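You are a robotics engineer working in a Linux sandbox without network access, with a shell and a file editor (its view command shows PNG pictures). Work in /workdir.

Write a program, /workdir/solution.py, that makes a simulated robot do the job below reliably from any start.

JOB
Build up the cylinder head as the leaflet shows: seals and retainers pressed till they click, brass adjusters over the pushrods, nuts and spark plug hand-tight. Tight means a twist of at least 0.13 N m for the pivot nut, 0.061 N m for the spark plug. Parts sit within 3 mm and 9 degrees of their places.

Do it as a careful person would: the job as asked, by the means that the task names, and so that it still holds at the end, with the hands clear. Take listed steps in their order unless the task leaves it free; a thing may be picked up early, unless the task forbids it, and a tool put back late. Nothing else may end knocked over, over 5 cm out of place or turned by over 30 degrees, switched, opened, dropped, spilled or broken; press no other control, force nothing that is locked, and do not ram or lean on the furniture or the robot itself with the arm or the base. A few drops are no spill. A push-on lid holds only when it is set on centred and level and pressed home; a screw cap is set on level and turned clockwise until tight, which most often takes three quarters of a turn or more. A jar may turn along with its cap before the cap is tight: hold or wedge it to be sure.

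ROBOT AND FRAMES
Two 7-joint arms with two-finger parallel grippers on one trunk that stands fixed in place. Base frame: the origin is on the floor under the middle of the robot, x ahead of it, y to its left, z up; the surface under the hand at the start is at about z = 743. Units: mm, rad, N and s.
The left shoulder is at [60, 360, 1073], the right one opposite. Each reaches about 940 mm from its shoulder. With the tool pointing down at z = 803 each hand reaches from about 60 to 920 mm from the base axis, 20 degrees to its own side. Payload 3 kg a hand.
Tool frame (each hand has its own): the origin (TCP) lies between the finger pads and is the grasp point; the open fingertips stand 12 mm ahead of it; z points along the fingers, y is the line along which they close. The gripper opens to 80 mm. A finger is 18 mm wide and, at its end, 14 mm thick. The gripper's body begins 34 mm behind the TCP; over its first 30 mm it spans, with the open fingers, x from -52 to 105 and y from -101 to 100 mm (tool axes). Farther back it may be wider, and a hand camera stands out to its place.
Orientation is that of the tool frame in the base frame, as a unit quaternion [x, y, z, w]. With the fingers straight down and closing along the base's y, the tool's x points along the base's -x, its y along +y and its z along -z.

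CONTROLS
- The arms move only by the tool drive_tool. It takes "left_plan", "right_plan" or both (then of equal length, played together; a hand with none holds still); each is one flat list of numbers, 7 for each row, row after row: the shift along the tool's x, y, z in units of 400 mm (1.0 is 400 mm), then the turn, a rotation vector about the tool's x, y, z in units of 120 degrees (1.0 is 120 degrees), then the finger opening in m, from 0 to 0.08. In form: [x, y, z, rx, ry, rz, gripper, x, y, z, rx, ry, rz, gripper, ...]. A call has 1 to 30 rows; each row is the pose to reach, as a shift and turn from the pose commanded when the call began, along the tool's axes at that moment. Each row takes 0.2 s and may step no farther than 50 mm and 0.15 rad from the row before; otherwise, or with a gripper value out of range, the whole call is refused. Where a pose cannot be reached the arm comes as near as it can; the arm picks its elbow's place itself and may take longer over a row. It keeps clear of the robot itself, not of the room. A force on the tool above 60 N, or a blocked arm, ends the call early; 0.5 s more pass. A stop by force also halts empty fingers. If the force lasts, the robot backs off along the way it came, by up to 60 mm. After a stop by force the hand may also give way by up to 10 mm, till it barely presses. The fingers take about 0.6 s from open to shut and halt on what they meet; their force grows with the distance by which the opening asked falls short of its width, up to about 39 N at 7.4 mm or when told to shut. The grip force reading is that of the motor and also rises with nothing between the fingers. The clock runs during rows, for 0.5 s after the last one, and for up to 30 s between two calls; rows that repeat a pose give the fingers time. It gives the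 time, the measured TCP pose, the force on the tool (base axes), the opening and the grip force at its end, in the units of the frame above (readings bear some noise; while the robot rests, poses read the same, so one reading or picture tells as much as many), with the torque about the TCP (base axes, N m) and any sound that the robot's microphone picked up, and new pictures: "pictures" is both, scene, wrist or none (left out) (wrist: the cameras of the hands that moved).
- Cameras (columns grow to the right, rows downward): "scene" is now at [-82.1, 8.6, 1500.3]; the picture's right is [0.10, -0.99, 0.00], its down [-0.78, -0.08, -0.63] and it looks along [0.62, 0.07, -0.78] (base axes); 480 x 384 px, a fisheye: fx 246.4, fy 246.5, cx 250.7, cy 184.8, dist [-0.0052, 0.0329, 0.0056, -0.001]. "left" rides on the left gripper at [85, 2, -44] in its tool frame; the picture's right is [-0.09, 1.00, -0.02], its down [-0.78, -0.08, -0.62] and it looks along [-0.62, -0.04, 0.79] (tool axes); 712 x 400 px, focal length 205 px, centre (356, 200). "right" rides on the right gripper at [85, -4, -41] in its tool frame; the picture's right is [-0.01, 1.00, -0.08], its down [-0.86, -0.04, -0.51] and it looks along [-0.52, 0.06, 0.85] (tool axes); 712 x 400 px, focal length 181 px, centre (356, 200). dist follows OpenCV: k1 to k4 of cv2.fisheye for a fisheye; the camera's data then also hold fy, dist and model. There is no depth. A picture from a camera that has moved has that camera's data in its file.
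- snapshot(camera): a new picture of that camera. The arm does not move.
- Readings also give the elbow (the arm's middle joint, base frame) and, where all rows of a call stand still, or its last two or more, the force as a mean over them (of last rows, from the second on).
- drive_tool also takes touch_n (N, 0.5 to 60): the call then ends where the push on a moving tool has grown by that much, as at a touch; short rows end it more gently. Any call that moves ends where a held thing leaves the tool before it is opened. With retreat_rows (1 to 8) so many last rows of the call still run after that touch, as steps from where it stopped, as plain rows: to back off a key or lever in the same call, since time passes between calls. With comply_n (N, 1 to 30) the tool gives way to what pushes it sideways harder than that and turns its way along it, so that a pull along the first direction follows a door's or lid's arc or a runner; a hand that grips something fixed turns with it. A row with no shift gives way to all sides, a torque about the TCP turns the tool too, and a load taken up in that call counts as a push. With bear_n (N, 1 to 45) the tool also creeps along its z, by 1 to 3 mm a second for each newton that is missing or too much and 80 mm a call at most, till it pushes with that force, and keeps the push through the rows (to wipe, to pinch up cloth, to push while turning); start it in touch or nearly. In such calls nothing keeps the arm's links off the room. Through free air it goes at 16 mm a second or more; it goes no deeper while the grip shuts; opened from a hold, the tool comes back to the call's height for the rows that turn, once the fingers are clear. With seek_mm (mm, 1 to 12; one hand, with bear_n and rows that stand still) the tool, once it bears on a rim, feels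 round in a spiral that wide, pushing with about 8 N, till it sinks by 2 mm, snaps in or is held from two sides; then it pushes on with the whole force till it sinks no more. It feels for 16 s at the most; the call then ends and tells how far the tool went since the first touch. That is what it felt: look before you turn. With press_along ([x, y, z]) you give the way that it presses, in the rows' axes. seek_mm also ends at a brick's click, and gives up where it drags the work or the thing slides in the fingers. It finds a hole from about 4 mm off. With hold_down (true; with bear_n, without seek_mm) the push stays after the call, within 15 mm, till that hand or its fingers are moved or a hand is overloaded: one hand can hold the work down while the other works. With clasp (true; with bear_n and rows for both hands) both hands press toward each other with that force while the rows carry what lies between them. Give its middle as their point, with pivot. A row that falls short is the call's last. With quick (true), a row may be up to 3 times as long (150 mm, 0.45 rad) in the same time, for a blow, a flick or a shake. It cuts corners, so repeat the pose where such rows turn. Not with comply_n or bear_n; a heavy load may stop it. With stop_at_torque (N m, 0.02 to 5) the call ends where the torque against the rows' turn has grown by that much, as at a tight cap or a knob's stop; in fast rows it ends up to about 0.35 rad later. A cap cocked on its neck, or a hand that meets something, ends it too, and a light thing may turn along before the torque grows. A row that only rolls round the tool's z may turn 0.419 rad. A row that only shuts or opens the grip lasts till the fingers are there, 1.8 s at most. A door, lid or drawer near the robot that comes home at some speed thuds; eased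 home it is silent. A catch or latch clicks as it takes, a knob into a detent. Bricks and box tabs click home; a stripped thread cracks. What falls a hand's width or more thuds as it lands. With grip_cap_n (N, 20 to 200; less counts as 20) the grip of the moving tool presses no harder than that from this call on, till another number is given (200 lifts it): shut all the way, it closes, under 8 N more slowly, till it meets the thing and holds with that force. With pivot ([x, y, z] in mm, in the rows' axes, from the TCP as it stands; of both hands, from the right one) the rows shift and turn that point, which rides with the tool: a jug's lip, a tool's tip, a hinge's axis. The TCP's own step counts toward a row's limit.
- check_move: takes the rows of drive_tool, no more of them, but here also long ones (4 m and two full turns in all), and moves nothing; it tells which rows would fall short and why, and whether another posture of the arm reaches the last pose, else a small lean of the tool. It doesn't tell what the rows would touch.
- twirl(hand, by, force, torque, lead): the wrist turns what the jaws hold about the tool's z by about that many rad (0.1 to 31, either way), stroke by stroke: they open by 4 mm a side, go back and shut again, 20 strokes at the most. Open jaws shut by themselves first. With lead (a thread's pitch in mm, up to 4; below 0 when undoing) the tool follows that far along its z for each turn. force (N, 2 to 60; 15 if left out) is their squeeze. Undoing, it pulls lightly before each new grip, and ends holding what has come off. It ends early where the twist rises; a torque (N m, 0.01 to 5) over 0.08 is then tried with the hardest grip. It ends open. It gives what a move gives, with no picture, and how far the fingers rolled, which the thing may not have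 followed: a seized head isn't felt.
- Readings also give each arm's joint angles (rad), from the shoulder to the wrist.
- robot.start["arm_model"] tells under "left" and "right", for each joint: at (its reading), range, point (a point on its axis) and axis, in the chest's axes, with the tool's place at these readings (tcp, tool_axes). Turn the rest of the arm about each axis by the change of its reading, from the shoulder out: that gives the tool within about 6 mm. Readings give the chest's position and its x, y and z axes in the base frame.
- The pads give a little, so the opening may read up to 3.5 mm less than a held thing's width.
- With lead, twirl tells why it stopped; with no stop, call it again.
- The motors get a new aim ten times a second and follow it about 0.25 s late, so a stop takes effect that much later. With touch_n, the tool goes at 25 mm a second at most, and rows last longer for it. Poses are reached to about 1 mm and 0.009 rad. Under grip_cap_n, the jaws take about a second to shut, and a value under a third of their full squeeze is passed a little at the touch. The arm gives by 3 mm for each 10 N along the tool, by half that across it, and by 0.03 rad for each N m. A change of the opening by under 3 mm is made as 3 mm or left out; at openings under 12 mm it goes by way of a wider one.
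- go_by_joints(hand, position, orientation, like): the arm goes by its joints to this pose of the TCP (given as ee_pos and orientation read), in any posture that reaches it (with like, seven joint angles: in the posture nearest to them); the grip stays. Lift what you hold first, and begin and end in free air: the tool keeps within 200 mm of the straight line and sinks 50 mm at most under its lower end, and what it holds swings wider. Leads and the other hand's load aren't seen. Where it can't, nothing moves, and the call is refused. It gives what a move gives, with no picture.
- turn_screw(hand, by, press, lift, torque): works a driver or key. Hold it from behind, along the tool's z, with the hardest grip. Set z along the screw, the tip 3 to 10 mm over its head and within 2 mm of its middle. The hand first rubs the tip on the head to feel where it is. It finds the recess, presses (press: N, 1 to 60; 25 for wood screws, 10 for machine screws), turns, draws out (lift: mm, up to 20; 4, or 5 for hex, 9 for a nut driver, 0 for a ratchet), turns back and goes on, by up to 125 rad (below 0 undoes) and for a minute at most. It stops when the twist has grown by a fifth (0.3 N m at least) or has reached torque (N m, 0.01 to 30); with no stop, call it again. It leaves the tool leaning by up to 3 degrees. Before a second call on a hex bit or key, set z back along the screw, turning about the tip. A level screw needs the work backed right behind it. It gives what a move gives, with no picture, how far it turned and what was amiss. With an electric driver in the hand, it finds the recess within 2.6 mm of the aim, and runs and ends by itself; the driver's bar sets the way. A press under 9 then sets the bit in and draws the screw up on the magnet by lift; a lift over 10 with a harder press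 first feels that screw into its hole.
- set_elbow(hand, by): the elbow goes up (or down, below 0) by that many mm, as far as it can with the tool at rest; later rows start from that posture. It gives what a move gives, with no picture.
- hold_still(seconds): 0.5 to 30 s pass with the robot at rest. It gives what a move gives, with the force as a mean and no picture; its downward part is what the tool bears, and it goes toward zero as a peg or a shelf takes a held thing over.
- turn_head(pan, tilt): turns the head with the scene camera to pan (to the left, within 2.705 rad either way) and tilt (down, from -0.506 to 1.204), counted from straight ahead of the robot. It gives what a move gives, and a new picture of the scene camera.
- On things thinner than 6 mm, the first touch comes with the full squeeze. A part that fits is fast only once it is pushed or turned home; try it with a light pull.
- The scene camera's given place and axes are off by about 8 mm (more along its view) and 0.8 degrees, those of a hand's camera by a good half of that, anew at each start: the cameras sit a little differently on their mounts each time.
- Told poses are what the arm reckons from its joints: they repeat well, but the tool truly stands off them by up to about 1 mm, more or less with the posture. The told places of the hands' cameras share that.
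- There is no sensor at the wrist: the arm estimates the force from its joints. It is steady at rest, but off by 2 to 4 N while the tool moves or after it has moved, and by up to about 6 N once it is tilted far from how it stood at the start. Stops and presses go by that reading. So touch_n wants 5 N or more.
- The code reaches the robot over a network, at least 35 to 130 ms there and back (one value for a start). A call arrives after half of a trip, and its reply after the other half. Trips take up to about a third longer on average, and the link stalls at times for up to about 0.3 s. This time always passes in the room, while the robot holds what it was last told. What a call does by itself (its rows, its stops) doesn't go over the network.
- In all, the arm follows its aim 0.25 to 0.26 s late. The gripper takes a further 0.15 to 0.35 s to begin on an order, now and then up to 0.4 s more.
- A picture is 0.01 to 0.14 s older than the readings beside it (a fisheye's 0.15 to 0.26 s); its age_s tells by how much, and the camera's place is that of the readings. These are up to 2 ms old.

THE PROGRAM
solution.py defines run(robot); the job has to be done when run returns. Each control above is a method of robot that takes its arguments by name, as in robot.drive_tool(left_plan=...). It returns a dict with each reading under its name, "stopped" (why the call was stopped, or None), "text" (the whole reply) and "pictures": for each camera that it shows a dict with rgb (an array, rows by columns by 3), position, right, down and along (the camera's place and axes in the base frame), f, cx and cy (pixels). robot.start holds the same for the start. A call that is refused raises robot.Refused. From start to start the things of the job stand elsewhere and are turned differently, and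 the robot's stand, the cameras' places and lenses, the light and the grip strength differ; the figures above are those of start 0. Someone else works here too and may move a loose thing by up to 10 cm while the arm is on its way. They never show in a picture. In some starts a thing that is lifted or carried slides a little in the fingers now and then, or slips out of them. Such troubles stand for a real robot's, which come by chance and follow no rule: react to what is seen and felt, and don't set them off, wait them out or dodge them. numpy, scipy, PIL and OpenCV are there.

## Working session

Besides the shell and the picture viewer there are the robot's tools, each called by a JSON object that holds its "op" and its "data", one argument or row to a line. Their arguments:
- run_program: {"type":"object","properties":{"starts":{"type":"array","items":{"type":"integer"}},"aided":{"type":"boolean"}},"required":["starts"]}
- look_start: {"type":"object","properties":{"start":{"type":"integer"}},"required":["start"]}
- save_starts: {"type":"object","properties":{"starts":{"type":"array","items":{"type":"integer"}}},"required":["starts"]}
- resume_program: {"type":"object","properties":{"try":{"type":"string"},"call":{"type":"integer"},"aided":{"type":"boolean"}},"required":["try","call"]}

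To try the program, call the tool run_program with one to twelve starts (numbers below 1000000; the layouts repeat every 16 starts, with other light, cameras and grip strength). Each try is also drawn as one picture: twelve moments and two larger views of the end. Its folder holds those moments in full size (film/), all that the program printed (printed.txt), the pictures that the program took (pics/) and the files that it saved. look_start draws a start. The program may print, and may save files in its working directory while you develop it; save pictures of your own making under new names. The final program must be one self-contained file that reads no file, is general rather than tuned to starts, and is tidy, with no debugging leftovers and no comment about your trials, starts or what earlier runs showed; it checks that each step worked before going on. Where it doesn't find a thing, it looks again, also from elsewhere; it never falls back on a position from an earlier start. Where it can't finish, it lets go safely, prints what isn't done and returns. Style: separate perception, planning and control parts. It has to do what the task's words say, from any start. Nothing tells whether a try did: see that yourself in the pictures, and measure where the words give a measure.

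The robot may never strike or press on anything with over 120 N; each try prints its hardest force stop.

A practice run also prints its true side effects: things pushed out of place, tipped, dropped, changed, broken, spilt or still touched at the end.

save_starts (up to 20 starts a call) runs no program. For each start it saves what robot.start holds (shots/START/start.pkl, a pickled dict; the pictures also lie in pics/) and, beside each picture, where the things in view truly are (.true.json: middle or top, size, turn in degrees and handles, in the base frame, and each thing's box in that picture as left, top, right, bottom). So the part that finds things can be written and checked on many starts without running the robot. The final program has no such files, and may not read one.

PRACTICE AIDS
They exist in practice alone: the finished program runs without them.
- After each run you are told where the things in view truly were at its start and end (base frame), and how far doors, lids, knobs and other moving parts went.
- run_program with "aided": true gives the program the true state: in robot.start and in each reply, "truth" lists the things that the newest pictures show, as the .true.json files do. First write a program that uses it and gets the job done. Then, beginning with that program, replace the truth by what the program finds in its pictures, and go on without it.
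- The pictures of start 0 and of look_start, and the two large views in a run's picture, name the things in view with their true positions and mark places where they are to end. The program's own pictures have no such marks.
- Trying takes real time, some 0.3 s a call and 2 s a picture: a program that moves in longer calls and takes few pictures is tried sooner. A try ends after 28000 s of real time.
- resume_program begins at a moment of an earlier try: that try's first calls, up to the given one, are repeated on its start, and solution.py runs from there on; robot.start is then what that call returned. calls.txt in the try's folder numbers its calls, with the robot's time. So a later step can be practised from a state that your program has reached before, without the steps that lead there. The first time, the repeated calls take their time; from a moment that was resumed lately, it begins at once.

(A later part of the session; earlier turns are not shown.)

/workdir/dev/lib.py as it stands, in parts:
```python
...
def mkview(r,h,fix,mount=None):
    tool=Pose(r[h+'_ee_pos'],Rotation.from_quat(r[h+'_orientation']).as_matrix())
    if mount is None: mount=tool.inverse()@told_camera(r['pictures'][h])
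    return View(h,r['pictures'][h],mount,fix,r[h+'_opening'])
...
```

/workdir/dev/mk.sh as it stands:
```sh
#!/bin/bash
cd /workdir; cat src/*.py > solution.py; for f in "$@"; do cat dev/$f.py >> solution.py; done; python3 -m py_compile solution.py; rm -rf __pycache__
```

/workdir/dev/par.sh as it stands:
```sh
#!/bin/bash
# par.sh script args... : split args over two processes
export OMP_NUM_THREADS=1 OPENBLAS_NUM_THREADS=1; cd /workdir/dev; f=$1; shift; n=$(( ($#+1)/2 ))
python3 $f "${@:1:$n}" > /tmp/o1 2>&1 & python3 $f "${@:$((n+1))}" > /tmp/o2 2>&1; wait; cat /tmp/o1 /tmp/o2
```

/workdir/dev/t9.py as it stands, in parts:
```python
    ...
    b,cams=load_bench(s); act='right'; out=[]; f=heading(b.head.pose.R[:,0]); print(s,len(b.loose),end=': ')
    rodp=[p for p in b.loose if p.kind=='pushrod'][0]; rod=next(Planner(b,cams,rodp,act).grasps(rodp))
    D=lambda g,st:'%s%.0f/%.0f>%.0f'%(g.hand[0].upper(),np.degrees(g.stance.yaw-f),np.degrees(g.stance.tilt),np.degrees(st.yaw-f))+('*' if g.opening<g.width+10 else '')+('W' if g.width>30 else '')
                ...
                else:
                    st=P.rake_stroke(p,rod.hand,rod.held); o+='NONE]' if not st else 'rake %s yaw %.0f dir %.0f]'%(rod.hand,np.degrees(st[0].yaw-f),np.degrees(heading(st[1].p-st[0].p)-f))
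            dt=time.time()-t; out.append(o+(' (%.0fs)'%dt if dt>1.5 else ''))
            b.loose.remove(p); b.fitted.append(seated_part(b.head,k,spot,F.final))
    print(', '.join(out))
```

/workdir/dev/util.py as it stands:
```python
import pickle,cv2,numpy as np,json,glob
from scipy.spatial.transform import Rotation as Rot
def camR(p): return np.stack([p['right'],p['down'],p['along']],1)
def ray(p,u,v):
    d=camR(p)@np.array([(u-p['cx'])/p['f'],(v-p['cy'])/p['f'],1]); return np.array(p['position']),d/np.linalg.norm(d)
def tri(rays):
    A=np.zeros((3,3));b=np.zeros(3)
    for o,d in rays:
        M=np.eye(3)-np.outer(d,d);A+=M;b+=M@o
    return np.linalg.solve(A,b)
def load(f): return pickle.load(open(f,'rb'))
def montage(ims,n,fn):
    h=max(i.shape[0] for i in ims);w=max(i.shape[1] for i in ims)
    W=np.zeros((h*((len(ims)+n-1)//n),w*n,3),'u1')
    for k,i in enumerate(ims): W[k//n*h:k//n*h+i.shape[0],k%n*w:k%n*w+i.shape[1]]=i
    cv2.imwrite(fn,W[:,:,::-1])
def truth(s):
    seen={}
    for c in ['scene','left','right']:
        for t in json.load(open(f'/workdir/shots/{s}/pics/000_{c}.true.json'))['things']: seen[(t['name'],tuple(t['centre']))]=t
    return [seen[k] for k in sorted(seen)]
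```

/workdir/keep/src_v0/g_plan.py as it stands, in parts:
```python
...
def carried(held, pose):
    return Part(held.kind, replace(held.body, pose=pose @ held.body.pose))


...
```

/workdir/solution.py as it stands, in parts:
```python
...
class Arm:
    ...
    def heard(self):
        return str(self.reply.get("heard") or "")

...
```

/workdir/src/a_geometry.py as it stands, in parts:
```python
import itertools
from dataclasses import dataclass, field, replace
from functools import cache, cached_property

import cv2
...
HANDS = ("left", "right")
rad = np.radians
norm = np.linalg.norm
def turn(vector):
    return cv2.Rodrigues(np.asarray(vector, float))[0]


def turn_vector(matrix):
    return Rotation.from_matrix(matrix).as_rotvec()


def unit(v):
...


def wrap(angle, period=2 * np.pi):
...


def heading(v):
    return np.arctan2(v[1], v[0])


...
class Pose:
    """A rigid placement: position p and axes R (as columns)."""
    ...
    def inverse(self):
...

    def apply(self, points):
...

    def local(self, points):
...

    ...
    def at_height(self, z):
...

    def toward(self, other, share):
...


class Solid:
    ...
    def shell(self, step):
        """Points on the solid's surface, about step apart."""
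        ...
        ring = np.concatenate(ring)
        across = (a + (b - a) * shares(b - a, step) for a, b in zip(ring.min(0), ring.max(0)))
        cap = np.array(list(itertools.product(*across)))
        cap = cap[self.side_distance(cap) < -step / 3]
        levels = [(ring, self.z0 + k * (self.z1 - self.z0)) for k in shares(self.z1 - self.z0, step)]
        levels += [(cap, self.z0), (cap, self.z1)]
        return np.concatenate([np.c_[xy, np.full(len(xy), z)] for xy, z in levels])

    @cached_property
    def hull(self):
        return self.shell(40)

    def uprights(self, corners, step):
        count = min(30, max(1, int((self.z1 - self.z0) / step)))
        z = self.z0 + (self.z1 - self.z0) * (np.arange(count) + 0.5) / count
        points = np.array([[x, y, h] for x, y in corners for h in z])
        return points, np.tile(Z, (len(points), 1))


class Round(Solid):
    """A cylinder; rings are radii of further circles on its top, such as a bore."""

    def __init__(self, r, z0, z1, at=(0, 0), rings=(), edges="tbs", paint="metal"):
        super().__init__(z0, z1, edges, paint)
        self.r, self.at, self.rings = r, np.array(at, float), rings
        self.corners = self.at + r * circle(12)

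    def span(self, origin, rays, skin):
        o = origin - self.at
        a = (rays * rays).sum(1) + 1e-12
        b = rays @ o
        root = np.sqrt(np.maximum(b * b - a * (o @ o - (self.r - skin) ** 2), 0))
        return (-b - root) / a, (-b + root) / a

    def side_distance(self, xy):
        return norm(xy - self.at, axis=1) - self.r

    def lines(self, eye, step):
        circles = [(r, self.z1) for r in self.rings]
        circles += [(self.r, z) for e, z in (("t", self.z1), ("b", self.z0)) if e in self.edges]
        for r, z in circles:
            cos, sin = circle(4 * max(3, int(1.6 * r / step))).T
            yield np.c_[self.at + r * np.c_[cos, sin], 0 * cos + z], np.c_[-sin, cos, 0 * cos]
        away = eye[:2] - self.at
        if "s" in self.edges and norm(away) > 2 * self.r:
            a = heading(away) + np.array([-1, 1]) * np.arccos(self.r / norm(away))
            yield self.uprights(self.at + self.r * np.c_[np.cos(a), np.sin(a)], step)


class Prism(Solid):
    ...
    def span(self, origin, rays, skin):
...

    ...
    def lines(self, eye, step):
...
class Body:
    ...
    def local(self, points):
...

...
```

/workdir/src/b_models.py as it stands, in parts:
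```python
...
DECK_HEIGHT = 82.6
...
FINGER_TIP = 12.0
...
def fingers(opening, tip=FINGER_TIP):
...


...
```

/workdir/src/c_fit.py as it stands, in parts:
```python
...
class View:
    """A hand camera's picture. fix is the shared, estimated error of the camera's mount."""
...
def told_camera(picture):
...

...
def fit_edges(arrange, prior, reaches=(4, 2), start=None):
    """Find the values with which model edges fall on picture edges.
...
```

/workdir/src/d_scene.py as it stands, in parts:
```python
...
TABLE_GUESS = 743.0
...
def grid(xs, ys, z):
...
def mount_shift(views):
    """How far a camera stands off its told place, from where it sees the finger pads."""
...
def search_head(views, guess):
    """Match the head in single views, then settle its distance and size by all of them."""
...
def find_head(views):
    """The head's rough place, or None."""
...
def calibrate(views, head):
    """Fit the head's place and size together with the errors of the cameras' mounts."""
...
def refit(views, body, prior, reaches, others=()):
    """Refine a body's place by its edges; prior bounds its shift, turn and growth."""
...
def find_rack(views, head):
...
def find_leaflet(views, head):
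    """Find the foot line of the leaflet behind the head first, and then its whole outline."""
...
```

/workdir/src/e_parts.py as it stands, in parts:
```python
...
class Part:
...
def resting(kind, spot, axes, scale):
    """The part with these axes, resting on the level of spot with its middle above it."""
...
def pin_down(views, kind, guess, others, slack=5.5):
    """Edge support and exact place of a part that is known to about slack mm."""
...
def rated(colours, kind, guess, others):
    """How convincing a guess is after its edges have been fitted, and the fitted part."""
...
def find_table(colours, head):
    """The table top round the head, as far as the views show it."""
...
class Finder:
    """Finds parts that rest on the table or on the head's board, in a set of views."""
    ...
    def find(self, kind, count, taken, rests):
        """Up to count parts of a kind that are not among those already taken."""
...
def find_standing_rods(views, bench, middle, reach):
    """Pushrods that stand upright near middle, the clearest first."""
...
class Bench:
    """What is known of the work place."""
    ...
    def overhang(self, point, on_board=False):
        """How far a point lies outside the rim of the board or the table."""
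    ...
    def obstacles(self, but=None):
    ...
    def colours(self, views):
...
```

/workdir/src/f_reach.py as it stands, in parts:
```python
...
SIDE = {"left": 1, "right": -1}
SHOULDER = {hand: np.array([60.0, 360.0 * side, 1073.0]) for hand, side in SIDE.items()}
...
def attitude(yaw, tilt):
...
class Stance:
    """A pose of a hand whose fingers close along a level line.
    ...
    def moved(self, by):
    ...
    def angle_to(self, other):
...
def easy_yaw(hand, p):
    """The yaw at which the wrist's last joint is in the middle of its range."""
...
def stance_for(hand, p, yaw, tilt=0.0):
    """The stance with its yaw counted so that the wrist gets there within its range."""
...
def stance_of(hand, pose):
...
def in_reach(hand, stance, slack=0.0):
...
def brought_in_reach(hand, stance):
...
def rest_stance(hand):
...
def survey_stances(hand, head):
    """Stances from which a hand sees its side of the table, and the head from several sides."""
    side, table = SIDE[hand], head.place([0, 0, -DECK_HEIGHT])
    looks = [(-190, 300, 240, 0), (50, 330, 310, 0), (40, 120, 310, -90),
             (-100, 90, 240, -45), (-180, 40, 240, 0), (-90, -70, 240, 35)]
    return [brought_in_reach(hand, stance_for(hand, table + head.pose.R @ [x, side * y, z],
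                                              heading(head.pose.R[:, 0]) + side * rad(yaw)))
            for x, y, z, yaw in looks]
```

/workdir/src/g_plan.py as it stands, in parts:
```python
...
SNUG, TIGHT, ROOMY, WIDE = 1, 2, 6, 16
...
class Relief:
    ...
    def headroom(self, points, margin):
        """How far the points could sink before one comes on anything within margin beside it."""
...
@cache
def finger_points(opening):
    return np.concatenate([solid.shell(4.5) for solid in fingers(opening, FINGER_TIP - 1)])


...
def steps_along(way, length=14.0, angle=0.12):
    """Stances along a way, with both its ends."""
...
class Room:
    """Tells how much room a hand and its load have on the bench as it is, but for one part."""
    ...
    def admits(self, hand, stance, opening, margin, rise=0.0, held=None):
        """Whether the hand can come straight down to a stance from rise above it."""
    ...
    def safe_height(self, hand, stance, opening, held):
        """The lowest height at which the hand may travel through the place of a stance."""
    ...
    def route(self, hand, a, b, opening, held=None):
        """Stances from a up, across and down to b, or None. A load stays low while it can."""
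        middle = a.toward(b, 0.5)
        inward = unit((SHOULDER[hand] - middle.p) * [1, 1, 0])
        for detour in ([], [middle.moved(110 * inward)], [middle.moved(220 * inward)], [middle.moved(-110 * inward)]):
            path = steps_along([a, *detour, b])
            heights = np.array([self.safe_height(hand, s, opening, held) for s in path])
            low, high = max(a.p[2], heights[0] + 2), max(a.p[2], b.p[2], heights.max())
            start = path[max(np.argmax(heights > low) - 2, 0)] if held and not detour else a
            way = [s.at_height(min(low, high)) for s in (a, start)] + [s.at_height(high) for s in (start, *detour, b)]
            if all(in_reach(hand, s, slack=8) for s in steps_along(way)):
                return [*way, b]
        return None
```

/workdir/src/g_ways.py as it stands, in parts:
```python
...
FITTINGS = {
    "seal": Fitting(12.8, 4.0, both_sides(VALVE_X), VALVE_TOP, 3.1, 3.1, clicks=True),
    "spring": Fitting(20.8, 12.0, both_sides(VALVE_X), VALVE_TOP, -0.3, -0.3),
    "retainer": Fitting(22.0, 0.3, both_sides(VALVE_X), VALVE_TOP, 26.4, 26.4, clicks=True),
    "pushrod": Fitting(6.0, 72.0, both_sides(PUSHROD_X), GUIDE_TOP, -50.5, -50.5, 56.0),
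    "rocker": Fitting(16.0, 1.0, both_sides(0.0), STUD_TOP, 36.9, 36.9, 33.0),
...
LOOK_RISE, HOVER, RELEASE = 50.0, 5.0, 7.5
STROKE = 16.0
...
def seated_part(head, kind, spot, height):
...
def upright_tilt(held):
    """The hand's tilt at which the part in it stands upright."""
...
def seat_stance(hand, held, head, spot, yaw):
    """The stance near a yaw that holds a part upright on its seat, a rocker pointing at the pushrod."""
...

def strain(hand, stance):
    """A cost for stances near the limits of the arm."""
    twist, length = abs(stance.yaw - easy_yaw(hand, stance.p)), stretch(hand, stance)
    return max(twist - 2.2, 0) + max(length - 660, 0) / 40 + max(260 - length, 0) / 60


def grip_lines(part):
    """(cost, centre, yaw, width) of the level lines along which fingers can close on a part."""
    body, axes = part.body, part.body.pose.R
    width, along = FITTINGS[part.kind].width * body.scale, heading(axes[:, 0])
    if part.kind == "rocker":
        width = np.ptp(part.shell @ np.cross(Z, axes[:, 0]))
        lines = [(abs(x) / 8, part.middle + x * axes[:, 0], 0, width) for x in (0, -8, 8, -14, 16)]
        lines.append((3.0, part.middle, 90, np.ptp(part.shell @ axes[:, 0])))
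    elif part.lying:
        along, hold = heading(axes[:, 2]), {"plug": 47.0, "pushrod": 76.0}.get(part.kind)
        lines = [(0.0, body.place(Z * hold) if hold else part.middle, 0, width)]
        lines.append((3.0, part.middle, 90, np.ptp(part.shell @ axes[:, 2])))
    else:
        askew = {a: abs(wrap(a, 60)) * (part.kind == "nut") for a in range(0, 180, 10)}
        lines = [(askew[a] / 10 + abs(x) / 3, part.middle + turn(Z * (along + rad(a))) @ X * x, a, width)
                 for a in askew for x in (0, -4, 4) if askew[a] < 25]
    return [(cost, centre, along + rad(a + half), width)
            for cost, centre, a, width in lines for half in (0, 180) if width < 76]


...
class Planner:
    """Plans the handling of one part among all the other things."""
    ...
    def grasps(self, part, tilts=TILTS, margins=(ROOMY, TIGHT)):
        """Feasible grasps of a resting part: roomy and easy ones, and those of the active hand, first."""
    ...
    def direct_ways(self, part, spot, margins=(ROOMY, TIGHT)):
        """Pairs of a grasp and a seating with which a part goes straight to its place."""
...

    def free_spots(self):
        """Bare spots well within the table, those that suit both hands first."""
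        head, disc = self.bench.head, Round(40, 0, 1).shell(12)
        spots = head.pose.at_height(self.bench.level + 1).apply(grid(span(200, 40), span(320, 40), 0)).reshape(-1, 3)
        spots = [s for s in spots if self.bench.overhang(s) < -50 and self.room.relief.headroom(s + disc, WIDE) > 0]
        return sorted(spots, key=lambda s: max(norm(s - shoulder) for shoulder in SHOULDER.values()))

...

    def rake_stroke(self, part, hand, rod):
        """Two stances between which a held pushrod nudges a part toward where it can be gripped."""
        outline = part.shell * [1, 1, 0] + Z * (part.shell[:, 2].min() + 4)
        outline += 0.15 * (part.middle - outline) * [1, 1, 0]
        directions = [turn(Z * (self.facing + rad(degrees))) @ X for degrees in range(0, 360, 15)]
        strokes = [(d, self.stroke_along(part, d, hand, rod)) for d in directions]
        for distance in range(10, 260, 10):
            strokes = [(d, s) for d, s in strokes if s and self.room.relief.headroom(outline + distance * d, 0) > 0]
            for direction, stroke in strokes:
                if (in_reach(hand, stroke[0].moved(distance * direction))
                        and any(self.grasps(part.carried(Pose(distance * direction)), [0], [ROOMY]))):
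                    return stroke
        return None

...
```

```bash
cd /workdir; python3 - <<'E'
p='src/g_plan.py'; s=open(p).read()
s=s.replace("fingers(opening, FINGER_TIP - 1)","fingers(opening, FINGER_TIP - 3)")
s=s.replace('''def finger_points(opening):
''','''def finger_points(opening):
    """Points on the fingers, but for their very tips, which may come down to the ground."""
''')
s=s.replace('''            low, high = max(a.p[2], heights[0] + 2), max(a.p[2], b.p[2], heights.max())
            start = path[max(np.argmax(heights > low) - 2, 0)] if held and not detour else a
            way = [s.at_height(min(low, high)) for s in (a, start)] + [s.at_height(high) for s in (start, *detour, b)]
''','''            low, high = max(a.p[2], heights[0] + 2), max(b.p[2], heights.max())
            start = path[max(np.argmax(heights > low) - 2, 0)] if held and not detour else a
            way = [a.at_height(low), start.at_height(low)] * (start is not a)
            way += [start.at_height(max(low, high))] + [s.at_height(high) for s in (*detour, b)]
''')
open(p,'w').write(s)

p='src/g_ways.py'; s=open(p).read()
s=s.replace('''        lines.append((3.0, part.middle, 90, np.ptp(part.shell @ axes[:, 0])))
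''','''        lines += [(3 + abs(a) / 8, part.middle, 90 + a, np.ptp(part.shell @ axes[:, 0])) for a in (0, -8, 8)]
''')
s=s.replace('''        lines.append((3.0, part.middle, 90, np.ptp(part.shell @ axes[:, 2])))
''','''        lines += [(3 + abs(a) / 8, part.middle, 90 + a, np.ptp(part.shell @ axes[:, 2])) for a in (0, -8, 8)]
''')
s=s.replace('''def strain(hand, stance):''','''def following(stance, old, new):
    """A stance moved along with a resting part from its old to its new pose."""
    change = new.body.pose @ old.body.pose.inverse()
    return Stance(change.apply(stance.p), stance.yaw + heading(change.R[:, 0]), stance.tilt)


def strain(hand, stance):''')
open(p,'w').write(s)
E
cat > src/e_sight.py <<'E'
# ======================================================================================
# Perception: taking stock, and close looks
# ======================================================================================

LARGEST_FIRST = ("plug", "rocker", "spring", "retainer", "seal", "nut", "pushrod")


def find_bench(views, guess):
    """The fixed things and the table, or None; this also corrects the cameras' mounts."""
    for hand in HANDS:
        own = [view for view in views if view.hand == hand]
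        own[0].fix[:3] = mount_shift(own)
    support, head = calibrate(views, search_head(views, guess)[1])
    if support < 0.35:
        return None
    bench = Bench(head, find_rack(views[2::2], head)[1], find_leaflet(views, head)[1])
    bench.table = find_table(bench.colours(views), head)
    return bench if bench.table else None


def rests_of(kind, tumbled):
    """The axes with which a kind of part may be resting."""
    if kind in ("plug", "pushrod"):
        return [ON_SIDE]
    return [np.eye(3)] + [turn(X * np.pi / 2) if kind == "rocker" else ON_SIDE] * (tumbled and kind != "retainer")


def find_parts(views, bench, kinds, middle, reach, tumbled=False):
    """Parts of the listed kinds round middle that the bench does not know yet."""
    finder, found = Finder(bench.colours(views), bench, middle, reach), []
    if "pushrod" in kinds:
        rods = find_standing_rods(views, bench, bench.rack.pose.p, (45, 120))
        found = [r for r in rods if all(norm(r.middle - p.middle) > 12 for p in bench.loose)][:kinds.count("pushrod")]
    for kind in LARGEST_FIRST:
        count = kinds.count(kind) - sum(part.kind == kind for part in found)
        found += finder.find(kind, count, bench.loose + found, rests_of(kind, tumbled)) if count else []
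    return found


def sighted(view, part, bench):
    """A loose part's exact place in a close view, or None if it is not there."""
    others = bench.obstacles(but=part)
    if part.kind == "pushrod" and not part.lying:
        support, body = pin_down([view], part.kind, part.body, others, 3.5)
        return Part(part.kind, body) if support > 0.3 else None
    merit, found = rated(bench.colours([view]), part.kind, part.body, others)
    return found if merit > Finder.CONVINCING / 2 else None


def slid(held, values):
    """A held part shifted by values[:3] and swung by values[3] about the line between the pads."""
    return held.carried(Pose(6 * Z + values[:3], turn(Y * values[3])) @ Pose(-6 * Z))


def fit_held(view, held, prior, reaches):
    fit = fit_edges(lambda values: [(view, slid(held, values).carried(view.tool).body, None, ())], prior, reaches)
    return fit.support[0], slid(held, fit.values)


def squeezed(view, part):
    """A resting part, in the tool frame, after the pads have shut on it and so squared it up."""
    across, axes = view.tool.R[:, 1], part.body.pose.R
    long_axis = axes[:, 0 if part.kind == "rocker" else 2]
    skew = wrap(heading(across) - heading(long_axis), np.pi / 2) * (part.kind == "rocker" or part.lying)
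    centre = part.middle - across * view.tool.local(part.middle)[1]
    held = part.carried(view.tool.inverse() @ Pose(centre, turn(Z * skew)) @ Pose(-part.middle))
    return fit_held(view, held, (0.8, 0.4, 0.05, 1e-4), (2, 1.5))[1]


def after_carrying(view, held):
    """The held part as it now lies between the pads; the same object if it has not slid."""
    return held


E
cat > src/h_arm.py <<'E'
# ======================================================================================
# Control: one arm
# ======================================================================================

TOUCH = 7.0


class Setback(Exception):
    """A step went wrong in a way that a fresh look and another try may mend."""


def eased_rows(a, b, stride):
    """Stances from a to b, no more than stride apart, that start and end gently."""
    needed = max(norm(b.p - a.p) / stride, a.angle_to(b) / 0.135)
    if needed < 1e-3:
        return []
    for count in itertools.count(1):
        steps = np.minimum(np.minimum(np.arange(count) + 1, count - np.arange(count)), 3) / 3
        steps = np.maximum(steps, min(1, 6 / stride))
        if steps.sum() >= needed:
            return [a.toward(b, share) for share in np.cumsum(steps) / steps.sum()]


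class Arm:
    """Drives a hand through stances; keeps track of the pose last commanded and of what it holds."""

    def __init__(self, robot, hand):
        self.robot, self.hand = robot, hand
        self.reply = robot.start
        self.asked = self.opening
        self.held, self.held_width = None, 0.0
        self.fix = np.zeros(6)
        self.mounts = []
        self.accept_pose()

    def reading(self, name):
        return self.reply[f"{self.hand}_{name}"]

    @property
    def pose(self):
        axes = Rotation.from_quat(self.reading("orientation")).as_matrix()
        return Pose(self.reading("ee_pos"), axes)

    @property
    def opening(self):
        return min(float(self.reading("opening")), 80.0)

    @property
    def clicked(self):
        return any(sound in str(self.reply.get("heard")) for sound in ("snap", "click"))

    @property
    def lost_its_load(self):
        return self.held is not None and self.opening < min(self.held_width - 3, 0.6 * self.held_width)

    @property
    def mount(self):
        """The camera's told place in the tool frame."""
        axes = Rotation.from_matrix([m.R for m in self.mounts]).mean().as_matrix()
        return Pose(np.mean([m.p for m in self.mounts], 0), axes)

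    def accept_pose(self):
        """Take the measured pose for the commanded one, after a call that moved by itself."""
        self.aim = self.pose
        self.stance = stance_of(self.hand, self.aim)

    def plan_for(self, stances):
        numbers = []
        for stance in stances:
            step = self.aim.inverse() @ stance.pose
            numbers += [*(step.p / 400), *(turn_vector(step.R) / rad(120)), self.asked / 1000]
        return {f"{self.hand}_plan": [float(n) for n in numbers]}

    def can_follow(self, way):
        rows = steps_along([self.stance, *way], 600, 1.3)[1:]
        try:
            return "every row is in reach" in self.robot.check_move(**self.plan_for(rows[:30]))["text"]
        except self.robot.Refused:
            return False

    def rows_along(self, way, stride):
        return [row for a, b in zip((self.stance, *way), way) for row in eased_rows(a, b, stride)] or [way[-1]]

    def drive(self, rows, opening=None, picture=False, **options):
        """Play rows; gives why they were stopped, or None."""
        self.asked = self.asked if opening is None else opening
        while rows:
            batch = list(itertools.takewhile(lambda row: self.stance.angle_to(row) < 3, rows[:30]))
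            rows = rows[len(batch):]
            pictures = "wrist" if picture and not rows else "none"
            self.reply = self.robot.drive_tool(**self.plan_for(batch), pictures=pictures, **options)
            if self.reply["stopped"] or "bear_n" in options or norm(self.pose.p - batch[-1].p) > 8:
                self.accept_pose()
                rows = []
            else:
                self.stance, drift = batch[-1], norm(self.pose.p - batch[-1].p)
                self.aim = self.stance.pose.toward(self.pose, 1.0 if drift > 1.6 else 0.3)
            if self.lost_its_load:
                raise Setback(f"the {self.held.kind} slipped out of the fingers")
        return self.reply["stopped"]

    def go(self, *way, stride=45, opening=None, picture=False):
        """Move through free air."""
        stopped = self.drive(self.rows_along(way, stride) + [way[-1]] * picture, opening, picture)
        if stopped or norm(self.pose.p - way[-1].p) > 8:
            raise Setback(f"a move fell short ({stopped})")

    def feel(self, *way, stride=4, picture=False):
        """Move slowly till something is touched; gives the distance that is left."""
        self.drive(self.rows_along(way, stride), picture=picture, touch_n=TOUCH)
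        return norm(way[-1].p - self.pose.p)

    def press(self, force, **options):
        """Push down with a force and ease off again; gives whether a click was heard."""
        down = [float(n) for n in -self.aim.R[2]]
        self.drive([self.stance] * 8, bear_n=force, press_along=down, **options)
        clicked, depth = self.clicked, self.stance
        if self.reading("ft_force")[2] > TOUCH:
            self.drive([depth.moved(Z * 0.3 * (self.reading("ft_force")[2] - 3))] * 2)
            self.accept_pose()
        return clicked or self.clicked

    def twirl(self, by, torque, lead):
        """Screw in what stands between the fingers; gives the turn made and whether it came tight."""
        self.reply = self.robot.twirl(hand=self.hand, by=float(by), force=25, torque=torque, lead=float(lead))
        self.asked = self.opening
        self.accept_pose()
        return abs(float(self.reply.get("fingers rolled", 0))), "torque asked" in str(self.reply["stopped"])

    def shut(self):
        self.drive([self.stance] * 2, opening=0.0, picture=True)
        self.held_width = self.opening

    def release(self, opening):
        self.held = None
        self.drive([self.stance] * 2, opening=min(opening, 80.0))

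    def view(self):
        """The hand camera's picture of the present moment."""
        if self.hand not in (self.reply.get("pictures") or {}):
            self.reply = {**self.reply, "pictures": self.robot.snapshot(camera=self.hand)["pictures"]}
        picture = self.reply["pictures"][self.hand]
        self.mounts.append(self.pose.inverse() @ told_camera(picture))
        return View(self.hand, picture, self.mount, self.fix, self.opening)


E
cat > src/i_crew.py <<'E'
# ======================================================================================
# Control: getting about and looking round
# ======================================================================================

TRANSIT_HEIGHT = 1075.0


class Impasse(Exception):
    """The job cannot be taken any further."""


class Crew:
    """Moves the two arms over the bench, one at a time, and finds out what is where."""

    def __init__(self, robot):
        self.arms = {hand: Arm(robot, hand) for hand in HANDS}
        self.arm = self.arms["left"]
        self.bench = None

    @property
    def cameras(self):
        return {hand: arm.mount @ Pose(arm.fix[:3]) for hand, arm in self.arms.items()}

    def planner(self, part=None):
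        return Planner(self.bench, self.cameras, part, self.arm.hand)

    def use(self, hand):
        """Make a hand the working one, with the other out of its way."""
        for arm in self.arms.values():
            if arm.hand != hand and norm(arm.stance.p - rest_stance(arm.hand).p) > 20:
                self.arm = arm
                self.travel(rest_stance(arm.hand))
        self.arm = self.arms[hand]
        return self.arm

    def travel(self, goal, opening=None, picture=False):
        arm = self.arm
        if self.bench is None:
            way = [arm.stance.at_height(TRANSIT_HEIGHT), goal.at_height(TRANSIT_HEIGHT), goal]
        else:
            widest = max(arm.opening, opening or 0)
            way = Room(self.bench, self.cameras).route(arm.hand, arm.stance, goal, widest, arm.held)
        if way is None:
            raise Setback("there is no way for the hand")
        arm.go(*way, opening=opening, picture=picture)

    def look(self, stance, opening=None):
        self.travel(stance, opening, picture=True)
        return self.arm.view()

    def rise(self, picture=False):
        """Lift the hand straight up, clear of everything near it."""
        arm = self.arm
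        height = Room(self.bench, self.cameras).safe_height(arm.hand, arm.stance, 80, arm.held)
        arm.go(arm.stance.at_height(max(height, arm.stance.p[2])), stride=25, picture=picture)

    def first_followable(self, options, stances_of):
        """The first of some planned options whose stances the robot confirms that it can reach."""
        room = Room(self.bench, self.cameras)
        for option in itertools.islice(options, 14):
            grasp, *stances = stances_of(option)
            arm = self.use(grasp.hand)
            stops = [arm.stance, grasp.stance, *stances]
            legs = [room.route(arm.hand, a, b, grasp.opening, None if a is arm.stance else grasp.held)
                    for a, b in zip(stops, stops[1:])]
            if all(legs) and arm.can_follow(sum(legs, [])):
                return option
        return None

    def tour(self, head):
        """Views of the whole table from both hands."""
        views = []
        for hand in sorted(HANDS, key=lambda h: h != self.arm.hand):
            arm, stances = self.use(hand), survey_stances(hand, head)
            views.append(self.look(stances[0], 80))
            for stance in stances[1:]:
                arm.go(stance, picture=True)
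                views.append(arm.view())
        return views

    def overviews(self):
        """Pairs of views from high up: first from where the hands are, then from elsewhere."""
        yield [arm.view() for arm in self.arms.values()]
        for x, y in ((430, 60), (430, 300), (600, 160)):
            yield [self.look(Stance(np.array([x, y * SIDE[self.use(hand).hand], TRANSIT_HEIGHT]), 0.0), 80)
                   for hand in HANDS]

    def survey(self, kinds):
        for views in self.overviews():
            for view in views:
                view.fix[:3] = mount_shift([view])
            guess = find_head(views)
            if guess:
                views += self.tour(guess)
                self.bench = find_bench(views, guess)
            if self.bench:
                self.bench.loose = find_parts(views, self.bench, kinds, self.bench.head.pose.p, (300, 520))
                return
        raise Impasse("the cylinder head was not found")

    def search(self, kinds, near):
        """Look for missing parts round the place where one was last seen, then all over the table."""
        bench = self.bench
        if near is not None:
            hand = min(HANDS, key=lambda h: norm(near - SHOULDER[h]) - 120 * (h == self.arm.hand))
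            self.use(hand)
            views = [self.look(stance, 80) for stance in self.planner().search_stances(hand, near)]
            found = find_parts(views, bench, kinds, near, (170, 170), tumbled=True)
            bench.loose += found
            if found:
                return
        bench.loose += find_parts(self.tour(bench.head), bench, kinds, bench.head.pose.p, (320, 540), tumbled=True)


E
cat > src/j_job.py <<'E'
# ======================================================================================
# Control: the job
# ======================================================================================

TRIES = 9


class Fitter:
    """Fits the parts one by one, and checks each step before the next."""

    def __init__(self, robot):
        self.crew = Crew(robot)
        self.todo = [(kind, spot) for kind, fitting in FITTINGS.items() for spot in fitting.spots]
        self.last_seen = None

    @property
    def bench(self):
        return self.crew.bench

    @property
    def arm(self):
        return self.crew.arm

    def loose(self, kind):
        return [part for part in self.bench.loose if part.kind == kind]

    def missing(self):
        kinds = Counter(kind for kind, _ in self.todo) - Counter(part.kind for part in self.bench.loose)
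        return list(kinds.elements())

    def build(self):
        self.crew.survey([kind for kind, _ in self.todo])
        while self.todo:
            kind, spot = self.todo[0]
            if kind == "pushrod":
                self.persist(self.free_later_parts)
            self.persist(self.fit, kind, spot)
            self.bench.fitted.append(seated_part(self.bench.head, kind, spot, FITTINGS[kind].seated))
            if FITTINGS[kind].thread:
                self.tighten(kind, spot)
            self.todo.pop(0)

    def persist(self, step, *arguments):
        """Repeat a step, with a recovery after each setback, till it tells that it is done."""
        for _ in range(TRIES):
            try:
                self.recover()
                if step(*arguments):
                    return
            except Setback as setback:
                print(f"{self.todo[0][0]}: {setback}; trying again")
        raise Impasse(f"the {self.todo[0][0]} could not be fitted")

    def recover(self):
        """Come to an empty hand and to knowing where the parts are."""
        self.empty_hand()
        if self.missing() and (self.last_seen is not None or self.todo[0][0] in self.missing()):
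            near, self.last_seen = self.last_seen, None
            self.crew.search(self.missing(), near)

    def empty_hand(self):
        arm = self.arm
        if arm.lost_its_load:
            self.last_seen, arm.held = arm.pose.p, None
        if arm.held:
            stance = next(self.crew.planner().set_downs(arm.hand, arm.held, arm.opening), None)
            if stance is None:
                raise Impasse("there is no room to put a part down")
            self.put_down(stance)

    def fit(self, kind, spot):
        """Set a part of the kind in at the spot and give True, or else make one easier to take."""
        planners = {part: self.crew.planner(part) for part in self.loose(kind)}
        for part, planner in planners.items():
            way = self.crew.first_followable(planner.direct_ways(part, spot), tuple)
            if way:
                self.pick(part, way[0])
                self.set_in(spot, way[1].yaw)
                return True
        for part, planner in planners.items():
            way = self.crew.first_followable(planner.relay_ways(part, spot), tuple)
            if way:
                self.pick(part, way[0])
                self.put_down(way[1])
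                return False
        for part in list(planners)[:1]:
            self.rake(part)
        return False

    def free_later_parts(self):
        """While a pushrod is still at hand, rake out the parts that the fingers cannot get at."""
        for part in self.bench.loose:
            if part.kind != "pushrod" and not any(self.crew.planner(part).grasps(part)):
                self.rake(part)
                return False
        return True

    def look_at(self, part, view):
        seen = sighted(view, part, self.bench)
        if seen is None:
            self.bench.loose.remove(part)
            self.last_seen = part.middle
            raise Setback(f"the {part.kind} is not where it was")
        return seen

    def pick(self, part, grasp):
        arm = self.crew.use(grasp.hand)
        views = [self.crew.look(grasp.stance.moved(Z * LOOK_RISE), grasp.opening)]
        seen = self.look_at(part, views[0])
        stance = following(grasp.stance, part, seen)
        part.body = seen.body
        if abs(stance.yaw - grasp.stance.yaw) > 1:
            raise Setback(f"the {part.kind} lies the other way round")
        if arm.feel(stance.moved(Z * (LOOK_RISE - 10)), stance, stride=5, picture=True) > 3.5:
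            self.crew.rise()
            raise Setback("the fingers met something")
        _, part.body = refit(views + [arm.view()], part.body, (1, 1, 0.8), (2, 1.5), self.bench.obstacles(but=part))
        arm.shut()
        if not -3.5 < arm.opening - grasp.width < 3.5:
            arm.release(grasp.opening)
            self.crew.rise()
            raise Setback("the grip missed")
        self.bench.loose.remove(part)
        arm.held = squeezed(arm.view(), part)

    def put_down(self, stance):
        arm = self.arm
        self.crew.travel(stance.moved(Z * 14))
        arm.feel(stance.moved(-Z * 8), stride=3)
        self.bench.loose.append(arm.held.carried(arm.pose))
        arm.feel(arm.stance.moved(Z * 2))
        arm.release(arm.opening + 12)
        self.crew.rise()

    def line_up(self, spot, yaw):
        """Bring the held part just over its stem or bore; gives the stance that will seat it."""
        arm, head, fitting = self.arm, self.bench.head, FITTINGS[self.arm.held.kind]
        over = Z * ((fitting.mouth - fitting.seated) * head.scale + HOVER)
        seat = seat_stance(arm.hand, arm.held, head, spot, yaw)
        self.crew.travel(seat.moved(over + 12 * Z), picture=True)
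        arm.feel(seat.moved(over), picture=True)
        view = arm.view()
        arm.held = after_carrying(view, arm.held)
        screens = [arm.held.carried(view.tool).body] + [part.body for part in self.bench.fitted]
        _, head = refit([view], head, (1, 1, 1), (2, 1.5), screens)
        seat = seat_stance(arm.hand, arm.held, head, spot, yaw)
        arm.feel(seat.moved(over - 2 * Z), stride=1)
        return seat

    def set_in(self, spot, yaw):
        arm, fitting = self.arm, FITTINGS[self.arm.held.kind]
        seat = self.line_up(spot, yaw)
        near = min((fitting.mouth - fitting.seated) / 2 + 0.3, 7 if fitting.clicks else 3.5)
        clicked = False
        for seek in (2.5, 4, 0):
            arm.feel(arm.stance.at_height(seat.p[2] - 4), stride=3)
            clicked |= arm.clicked
            if arm.pose.p[2] - seat.p[2] < near:
                break
            if not seek:
                raise Setback("it did not go in")
            clicked |= arm.press(10, seek_mm=seek)
        for force in (12, 22, 34, 45, 45):
            if fitting.clicks and not clicked:
                clicked = arm.press(force)
        if fitting.clicks and not clicked:
            raise Setback("it did not click")
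        arm.release(fitting.width * self.bench.head.scale + RELEASE)
        self.crew.rise(picture=True)

    def tighten(self, kind, spot):
        arm, head, fitting, thread = self.arm, self.bench.head, FITTINGS[kind], FITTINGS[kind].thread
        lowest = [*spot, thread.tips]
        stance = Stance(head.place(lowest) + Z * FINGER_TIP, easy_yaw(arm.hand, head.place(lowest)))
        view = self.crew.look(stance.moved(Z * 35), fitting.width * head.scale + 12)
        _, head = refit([view], head, (1, 1, 1), (2, 1.5), [part.body for part in self.bench.fitted])
        left = fitting.seated - fitting.final
        for _ in range(7):
            rise = np.clip(left, 0, 2 * thread.pitch) * head.scale
            arm.feel(replace(stance, p=head.place(lowest) + Z * (FINGER_TIP + rise)), picture=True)
            turned, tight = arm.twirl(4 * np.pi, thread.torque, thread.pitch * head.scale)
            left -= thread.pitch * turned / (2 * np.pi)
            if tight:
                self.crew.rise(picture=True)
                return
        raise Impasse(f"the {kind} did not come tight")

    def rake(self, part):
        """Nudge a part out into the open with a pushrod, and put that back."""
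        planner = self.crew.planner(part)
        options = ((grasp, stroke[0], rod) for rod in self.loose("pushrod")
                   for grasp in self.crew.planner(rod).rod_grasps(rod)
                   for stroke in [planner.rake_stroke(part, grasp.hand, grasp.held)] if stroke)
        option = self.crew.first_followable(options, lambda option: option[:2])
        if option is None:
            raise Impasse(f"a {part.kind} lies where the hands cannot get at it")
        self.pick(option[2], option[0])
        arm, home = self.arm, self.arm.stance
        stroke = planner.rake_stroke(part, arm.hand, arm.held)
        for _ in range(20):
            if stroke is None:
                break
            part.body = self.look_at(part, self.crew.look(stroke[0].moved(Z * 30))).body
            stroke = planner.rake_stroke(part, arm.hand, arm.held)
            if stroke is None or any(planner.grasps(part, [0], [ROOMY])):
                break
            self.crew.travel(stroke[0].moved(Z * 30))
            if arm.feel(*stroke, stride=5) < 3:
                part.body = part.carried(Pose(STROKE * unit(stroke[1].p - stroke[0].p))).body
            stroke = stroke[1:]
        self.crew.travel(home.moved(Z * 40))
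        arm.feel(home.moved(Z * 10))
        self.put_down(home)

    def withdraw(self):
        """Put down what is still held, and take the hands away from the work."""
        if self.bench:
            with suppress(Setback, Impasse):
                self.empty_hand()
        with suppress(Setback):
            self.crew.travel(rest_stance(self.arm.hand))


def run(robot):
    fitter = Fitter(robot)
    try:
        fitter.build()
    except (Impasse, Setback, robot.Refused) as trouble:
        print(f"Stopped: {trouble}")
    fitter.withdraw()
    if fitter.todo:
        print("Not done:", ", ".join(kind for kind, _ in fitter.todo))
    else:
        print("The cylinder head is built up.")
E
python3 - <<'E'
p='/workdir/src/a_geometry.py'; s=open(p).read()
s=s.replace("import itertools\n","import itertools\nfrom collections import Counter\nfrom contextlib import suppress\n",1)
open(p,'w').write(s)
p='/workdir/src/g_ways.py'; s=open(p).read()
a=s.index("    def free_spots(self)"); b=s.index("    def rake_stroke(self")
s=s[:a]+'''    @cached_property
    def free_spots(self):
        """Bare spots well within the table, those that suit both hands first."""
        frame, disc = self.bench.head.pose.at_height(self.bench.level + 1), Round(40, 0, 1).shell(12)
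        spots = frame.apply(grid(span(200, 40), span(320, 40), 0)).reshape(-1, 3)
        spots = [s for s in spots if self.bench.overhang(s) < -50 and self.room.relief.headroom(s + disc, WIDE) > 0]
        return sorted(spots, key=lambda s: max(norm(s - shoulder) for shoulder in SHOULDER.values()))[:10]

    def set_downs(self, hand, held, width, tilt=None):
        """Stances that rest a held part on a free spot: with the given tilt, or else the right way up."""
        if tilt is None:
            tilt = upright_tilt(held) + np.pi / 2 * (held.kind in ("plug", "pushrod"))
            tilt = np.clip(wrap(tilt, np.pi), rad(-18), rad(45))
        for place, degrees in itertools.product(self.free_spots, (0, 45, -45, 90, -90, 135, -135, 180)):
            yaw = self.facing + rad(degrees)
            turned = held.carried(Pose(R=attitude(yaw, tilt)))
            stance = stance_for(hand, place - turned.middle, yaw, tilt)
            stance = stance.at_height(self.bench.level - turned.shell[:, 2].min())
            if strain(hand, stance) < 0.2 and self.room.admits(hand, stance, min(width + 12, 80), ROOMY, LOOK_RISE):
                yield stance

    def relay_ways(self, part, spot):
        """Pairs of a grasp and a stance that sets the part down where it can be gripped better."""
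        hopeless = set()
        for grasp in self.grasps(part):
            key = grasp.hand, round(grasp.stance.tilt, 2), round(grasp.width)
            if key not in hopeless:
                stances = (s for s in self.set_downs(grasp.hand, grasp.held, grasp.width, grasp.stance.tilt)
                           if any(self.direct_ways(grasp.held.carried(s.pose), spot, [ROOMY])))
                stances = list(itertools.islice(stances, 2))
                yield from ((grasp, stance) for stance in stances)
                if not stances:
                    hopeless.add(key)

    def search_stances(self, hand, point):
        """Stances from which a hand sees the ground round a point from three sides."""
        for degrees in (0, -80 * SIDE[hand], 60 * SIDE[hand]):
            yaw = self.facing + rad(degrees)
            stance = stance_for(hand, point - 30 * turn(Z * yaw) @ X, yaw).at_height(self.bench.level + 170)
            stance = brought_in_reach(hand, stance)
            stance = stance.at_height(max(stance.p[2], self.room.safe_height(hand, stance, 80, None)))
            if in_reach(hand, stance):
                yield stance

    def rod_grasps(self, rod):
        """A grasp of a standing pushrod for each hand and for a few tilts."""
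        for tilt, hand in itertools.product((0, 12, -12, 24, -24) * (not rod.lying), HANDS):
            yield from itertools.islice((g for g in self.grasps(rod, [tilt]) if g.hand == hand), 1)

'''+s[b:]
s=s.replace("if (in_reach(hand, stroke[0].moved(distance * direction))","if (in_reach(hand, stroke[0].moved(distance * direction), slack=-10)")
open(p,'w').write(s)
p='/workdir/dev/t9.py'; s=open(p).read()
s=s.replace("""                    st=P.rake_stroke(p,rod.hand,rod.held); o+='NONE]' if not st else 'rake %s yaw""","""                    rod,st=next(((g,st) for g in rods for st in [P.rake_stroke(p,g.hand,g.held)] if st),(0,0)); o+='NONE]' if not st else '%.0f'%np.degrees(rod.stance.tilt)+'rake %s yaw""")
s=s.replace("rod=next(Planner(b,cams,rodp,act).grasps(rodp))","rods=list(Planner(b,cams,rodp,act).rod_grasps(rodp))")
s=s.replace("print(', '.join(out))","print(', '.join(o for o in out if '[' in o or 'NO' in o or '(' in o))")
open(p,'w').write(s)
E
dev/par.sh t9.py 0 33 18 3 4 5 38 7 8 9 10 11 12 13 14
cat > dev/t2.py <<'E'
from lib import *
for s in map(int,sys.argv[1:]):
    d=load(f'../shots/{s}/start.pkl'); T=truth(s); tz=np.median([t['foot_top_z'][0] for t in T]); o=[]
    for use in (0,1):
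        V=[mkview(d,h,np.zeros(6)) for h in HANDS]
        if use:
            for v in V: v.fix[:3]=mount_shift([v])
        b=find_head(V); o.append('NONE' if b is None else '%.0f'%(b.place([0,0,-DECK_HEIGHT])[2]-tz))
    print(s,'/'.join(o),end='; ')
print()
E
dev/par.sh t2.py $(seq 0 47)
```

```text
0 13: [roc [-143.  -48.] relay R21/0>0W[-161.  161.]]
33 13: [ret [111.  38.] 0rake left yaw -15 dir 90] (2s), [plu [ 105. -368.] relay R-1/0>0[-167.    0.]]
18 13: [plu [ 107. -309.] relay R72/0>0*[-169.   -0.]]
3 13: [nut [ 71. 112.] 0rake right yaw 15 dir 30]
4 13: 
5 13: [ret [ 90. -19.] 0rake right yaw -45 dir -75]
38 13: 
7 13: [plu [   2. -288.] relay R-6/0>-0*W[-157.  118.]]
8 13: 
9 13: [nut [83. -1.] 12rake left yaw 0 dir 75]
10 13: 
11 13: [plu [ 126. -303.] relay R161/18>-0*W[-154. -154.]]
12 13: 
13 13: [sea [82. 25.] 12rake left yaw -30 dir 75] (2s)
14 13: [plu [ 109. -286.] relay R44/0>-0[-163.  113.]]
0 -11/-1; 1 -7/-4; 2 47/-2; 3 -59/-1; 4 -7/-1; 5 2/3; 6 -12/-2; 7 5/2; 8 1/0; 9 -8/-6; 10 19/-6; 11 -7/-0; 12 -3/-5; 13 0/2; 14 42/3; 15 -7/-1; 16 -45/-0; 17 -7/63; 18 -4/39; 19 5/-2; 20 28/6; 21 -1/-40; 22 6/1; 23 -11/-0; 
24 -35/-2; 25 9/-4; 26 -4/-20; 27 -6/-1; 28 -1/1; 29 -8/-12; 30 -23/-9; 31 -4/-1; 32 -5/0; 33 40/13; 34 -4/-1; 35 -2/0; 36 1/-3; 37 -7/4; 38 -13/-3; 39 -2/-0; 40 0/-2; 41 -12/-1; 42 29/0; 43 -4/1; 44 -5/-2; 45 21/0; 46 3/1; 47 12/1; 
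```

```bash
cd /workdir; python3 - <<'E'
p='src/i_crew.py'; s=open(p).read()
s=s.replace('''            for view in views:
                view.fix[:3] = mount_shift([view])
''','')
open(p,'w').write(s)
p='src/f_reach.py'; s=open(p).read()
s=s.replace("side, table = SIDE[hand], head.place([0, 0, -DECK_HEIGHT])","side, table = SIDE[hand], head.pose.at_height(TABLE_GUESS).p")
open(p,'w').write(s)
E
cat > dev/rec.py <<'E'


import pickle as _pickle, traceback as _tb
class _Rec:
    def __init__(s, robot):
        s.robot=robot; s.Refused=robot.Refused; s.start=robot.start; s.log=[('start',{},s.slim(robot.start))]
    def slim(s, r):
        r=dict(r); r['pictures']={c:{k:v for k,v in p.items() if k!='rgb'} for c,p in (r.get('pictures') or {}).items()}; return r
    def __getattr__(s, name):
        def call(**kw):
            try: r=getattr(s.robot,name)(**kw)
            except s.Refused as e: s.log.append((name,kw,str(e))); raise
            s.log.append((name,kw,s.slim(r))); return r
        return call
_run=run
def run(robot):
    rec=_Rec(robot)
    try: _run(rec)
    except Exception: print(_tb.format_exc()[-900:])
    _pickle.dump(rec.log,open('log.pkl','wb'))
E
cat >> dev/lib.py <<'E'
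def rundir(tag):
    return sorted(glob.glob(f'/workdir/runs/*_start{tag}' if '_' not in str(tag) else f'/workdir/runs/{tag}'))[-1]
class Replay:
    class Refused(Exception): pass
    class End(BaseException): pass
    def __init__(s,tag,until=1e9):
        s.dir=rundir(tag); s.log=load(s.dir+'/log.pkl'); s.n=0; s.until=until; s.start=s.reply(0)
    def reply(s,n):
        r=s.log[n][2]
        if isinstance(r,str): raise s.Refused(r)
        return {**r,'pictures':{c:{**p,'rgb':cv2.imread(f'{s.dir}/pics/{n:03d}_{c}.png')[:,:,::-1]} for c,p in r['pictures'].items()}}
    def __getattr__(s,name):
        def call(**kw):
            s.n+=1
            if s.n>=len(s.log) or s.n>s.until or s.log[s.n][0]!=name: raise s.End(s.n,name)
            return s.reply(s.n)
        return call
E
cat > dev/calls.py <<'E'
import sys,glob,pickle,numpy as np
tag=sys.argv[1]; d=sorted(glob.glob(f'/workdir/runs/*_start{tag}' if '_' not in tag else f'/workdir/runs/{tag}'))[-1]
L=pickle.load(open(d+'/log.pkl','rb')); a,b=(list(map(int,sys.argv[2:]))+[len(L)])[:2]; a%=len(L)
for n in range(a,min(b+1,len(L))):
    name,kw,r=L[n]; h=kw.get('hand') or kw.get('camera') or ('left' if 'left_plan' in kw else 'right')
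    o={k:(np.round(v,2).tolist() if not isinstance(v,str) else v) for k,v in kw.items() if 'plan' not in k and k not in('hand','press_along','pictures')}
    if isinstance(r,str): print(n,name,'REFUSED',r[:200]); continue
    if name=='check_move': print(n,name,r['text'][:200]); continue
    if h+'_ee_pos' not in r: print(n,name); continue
    print(n,name[:5],h[0],len(kw.get(h+'_plan',[]))//7,'t%.0f'%r['t'],*r[h+'_ee_pos'],'F',*np.round(r[h+'_ft_force']).astype(int),'op',r[h+'_opening'],'P'*bool(r['pictures']),o or '',str(r['stopped'] or '')[:70],r.get('heard') or '',r.get('fingers rolled',''))
E
dev/mk.sh rec
```

```text
(no output)
```

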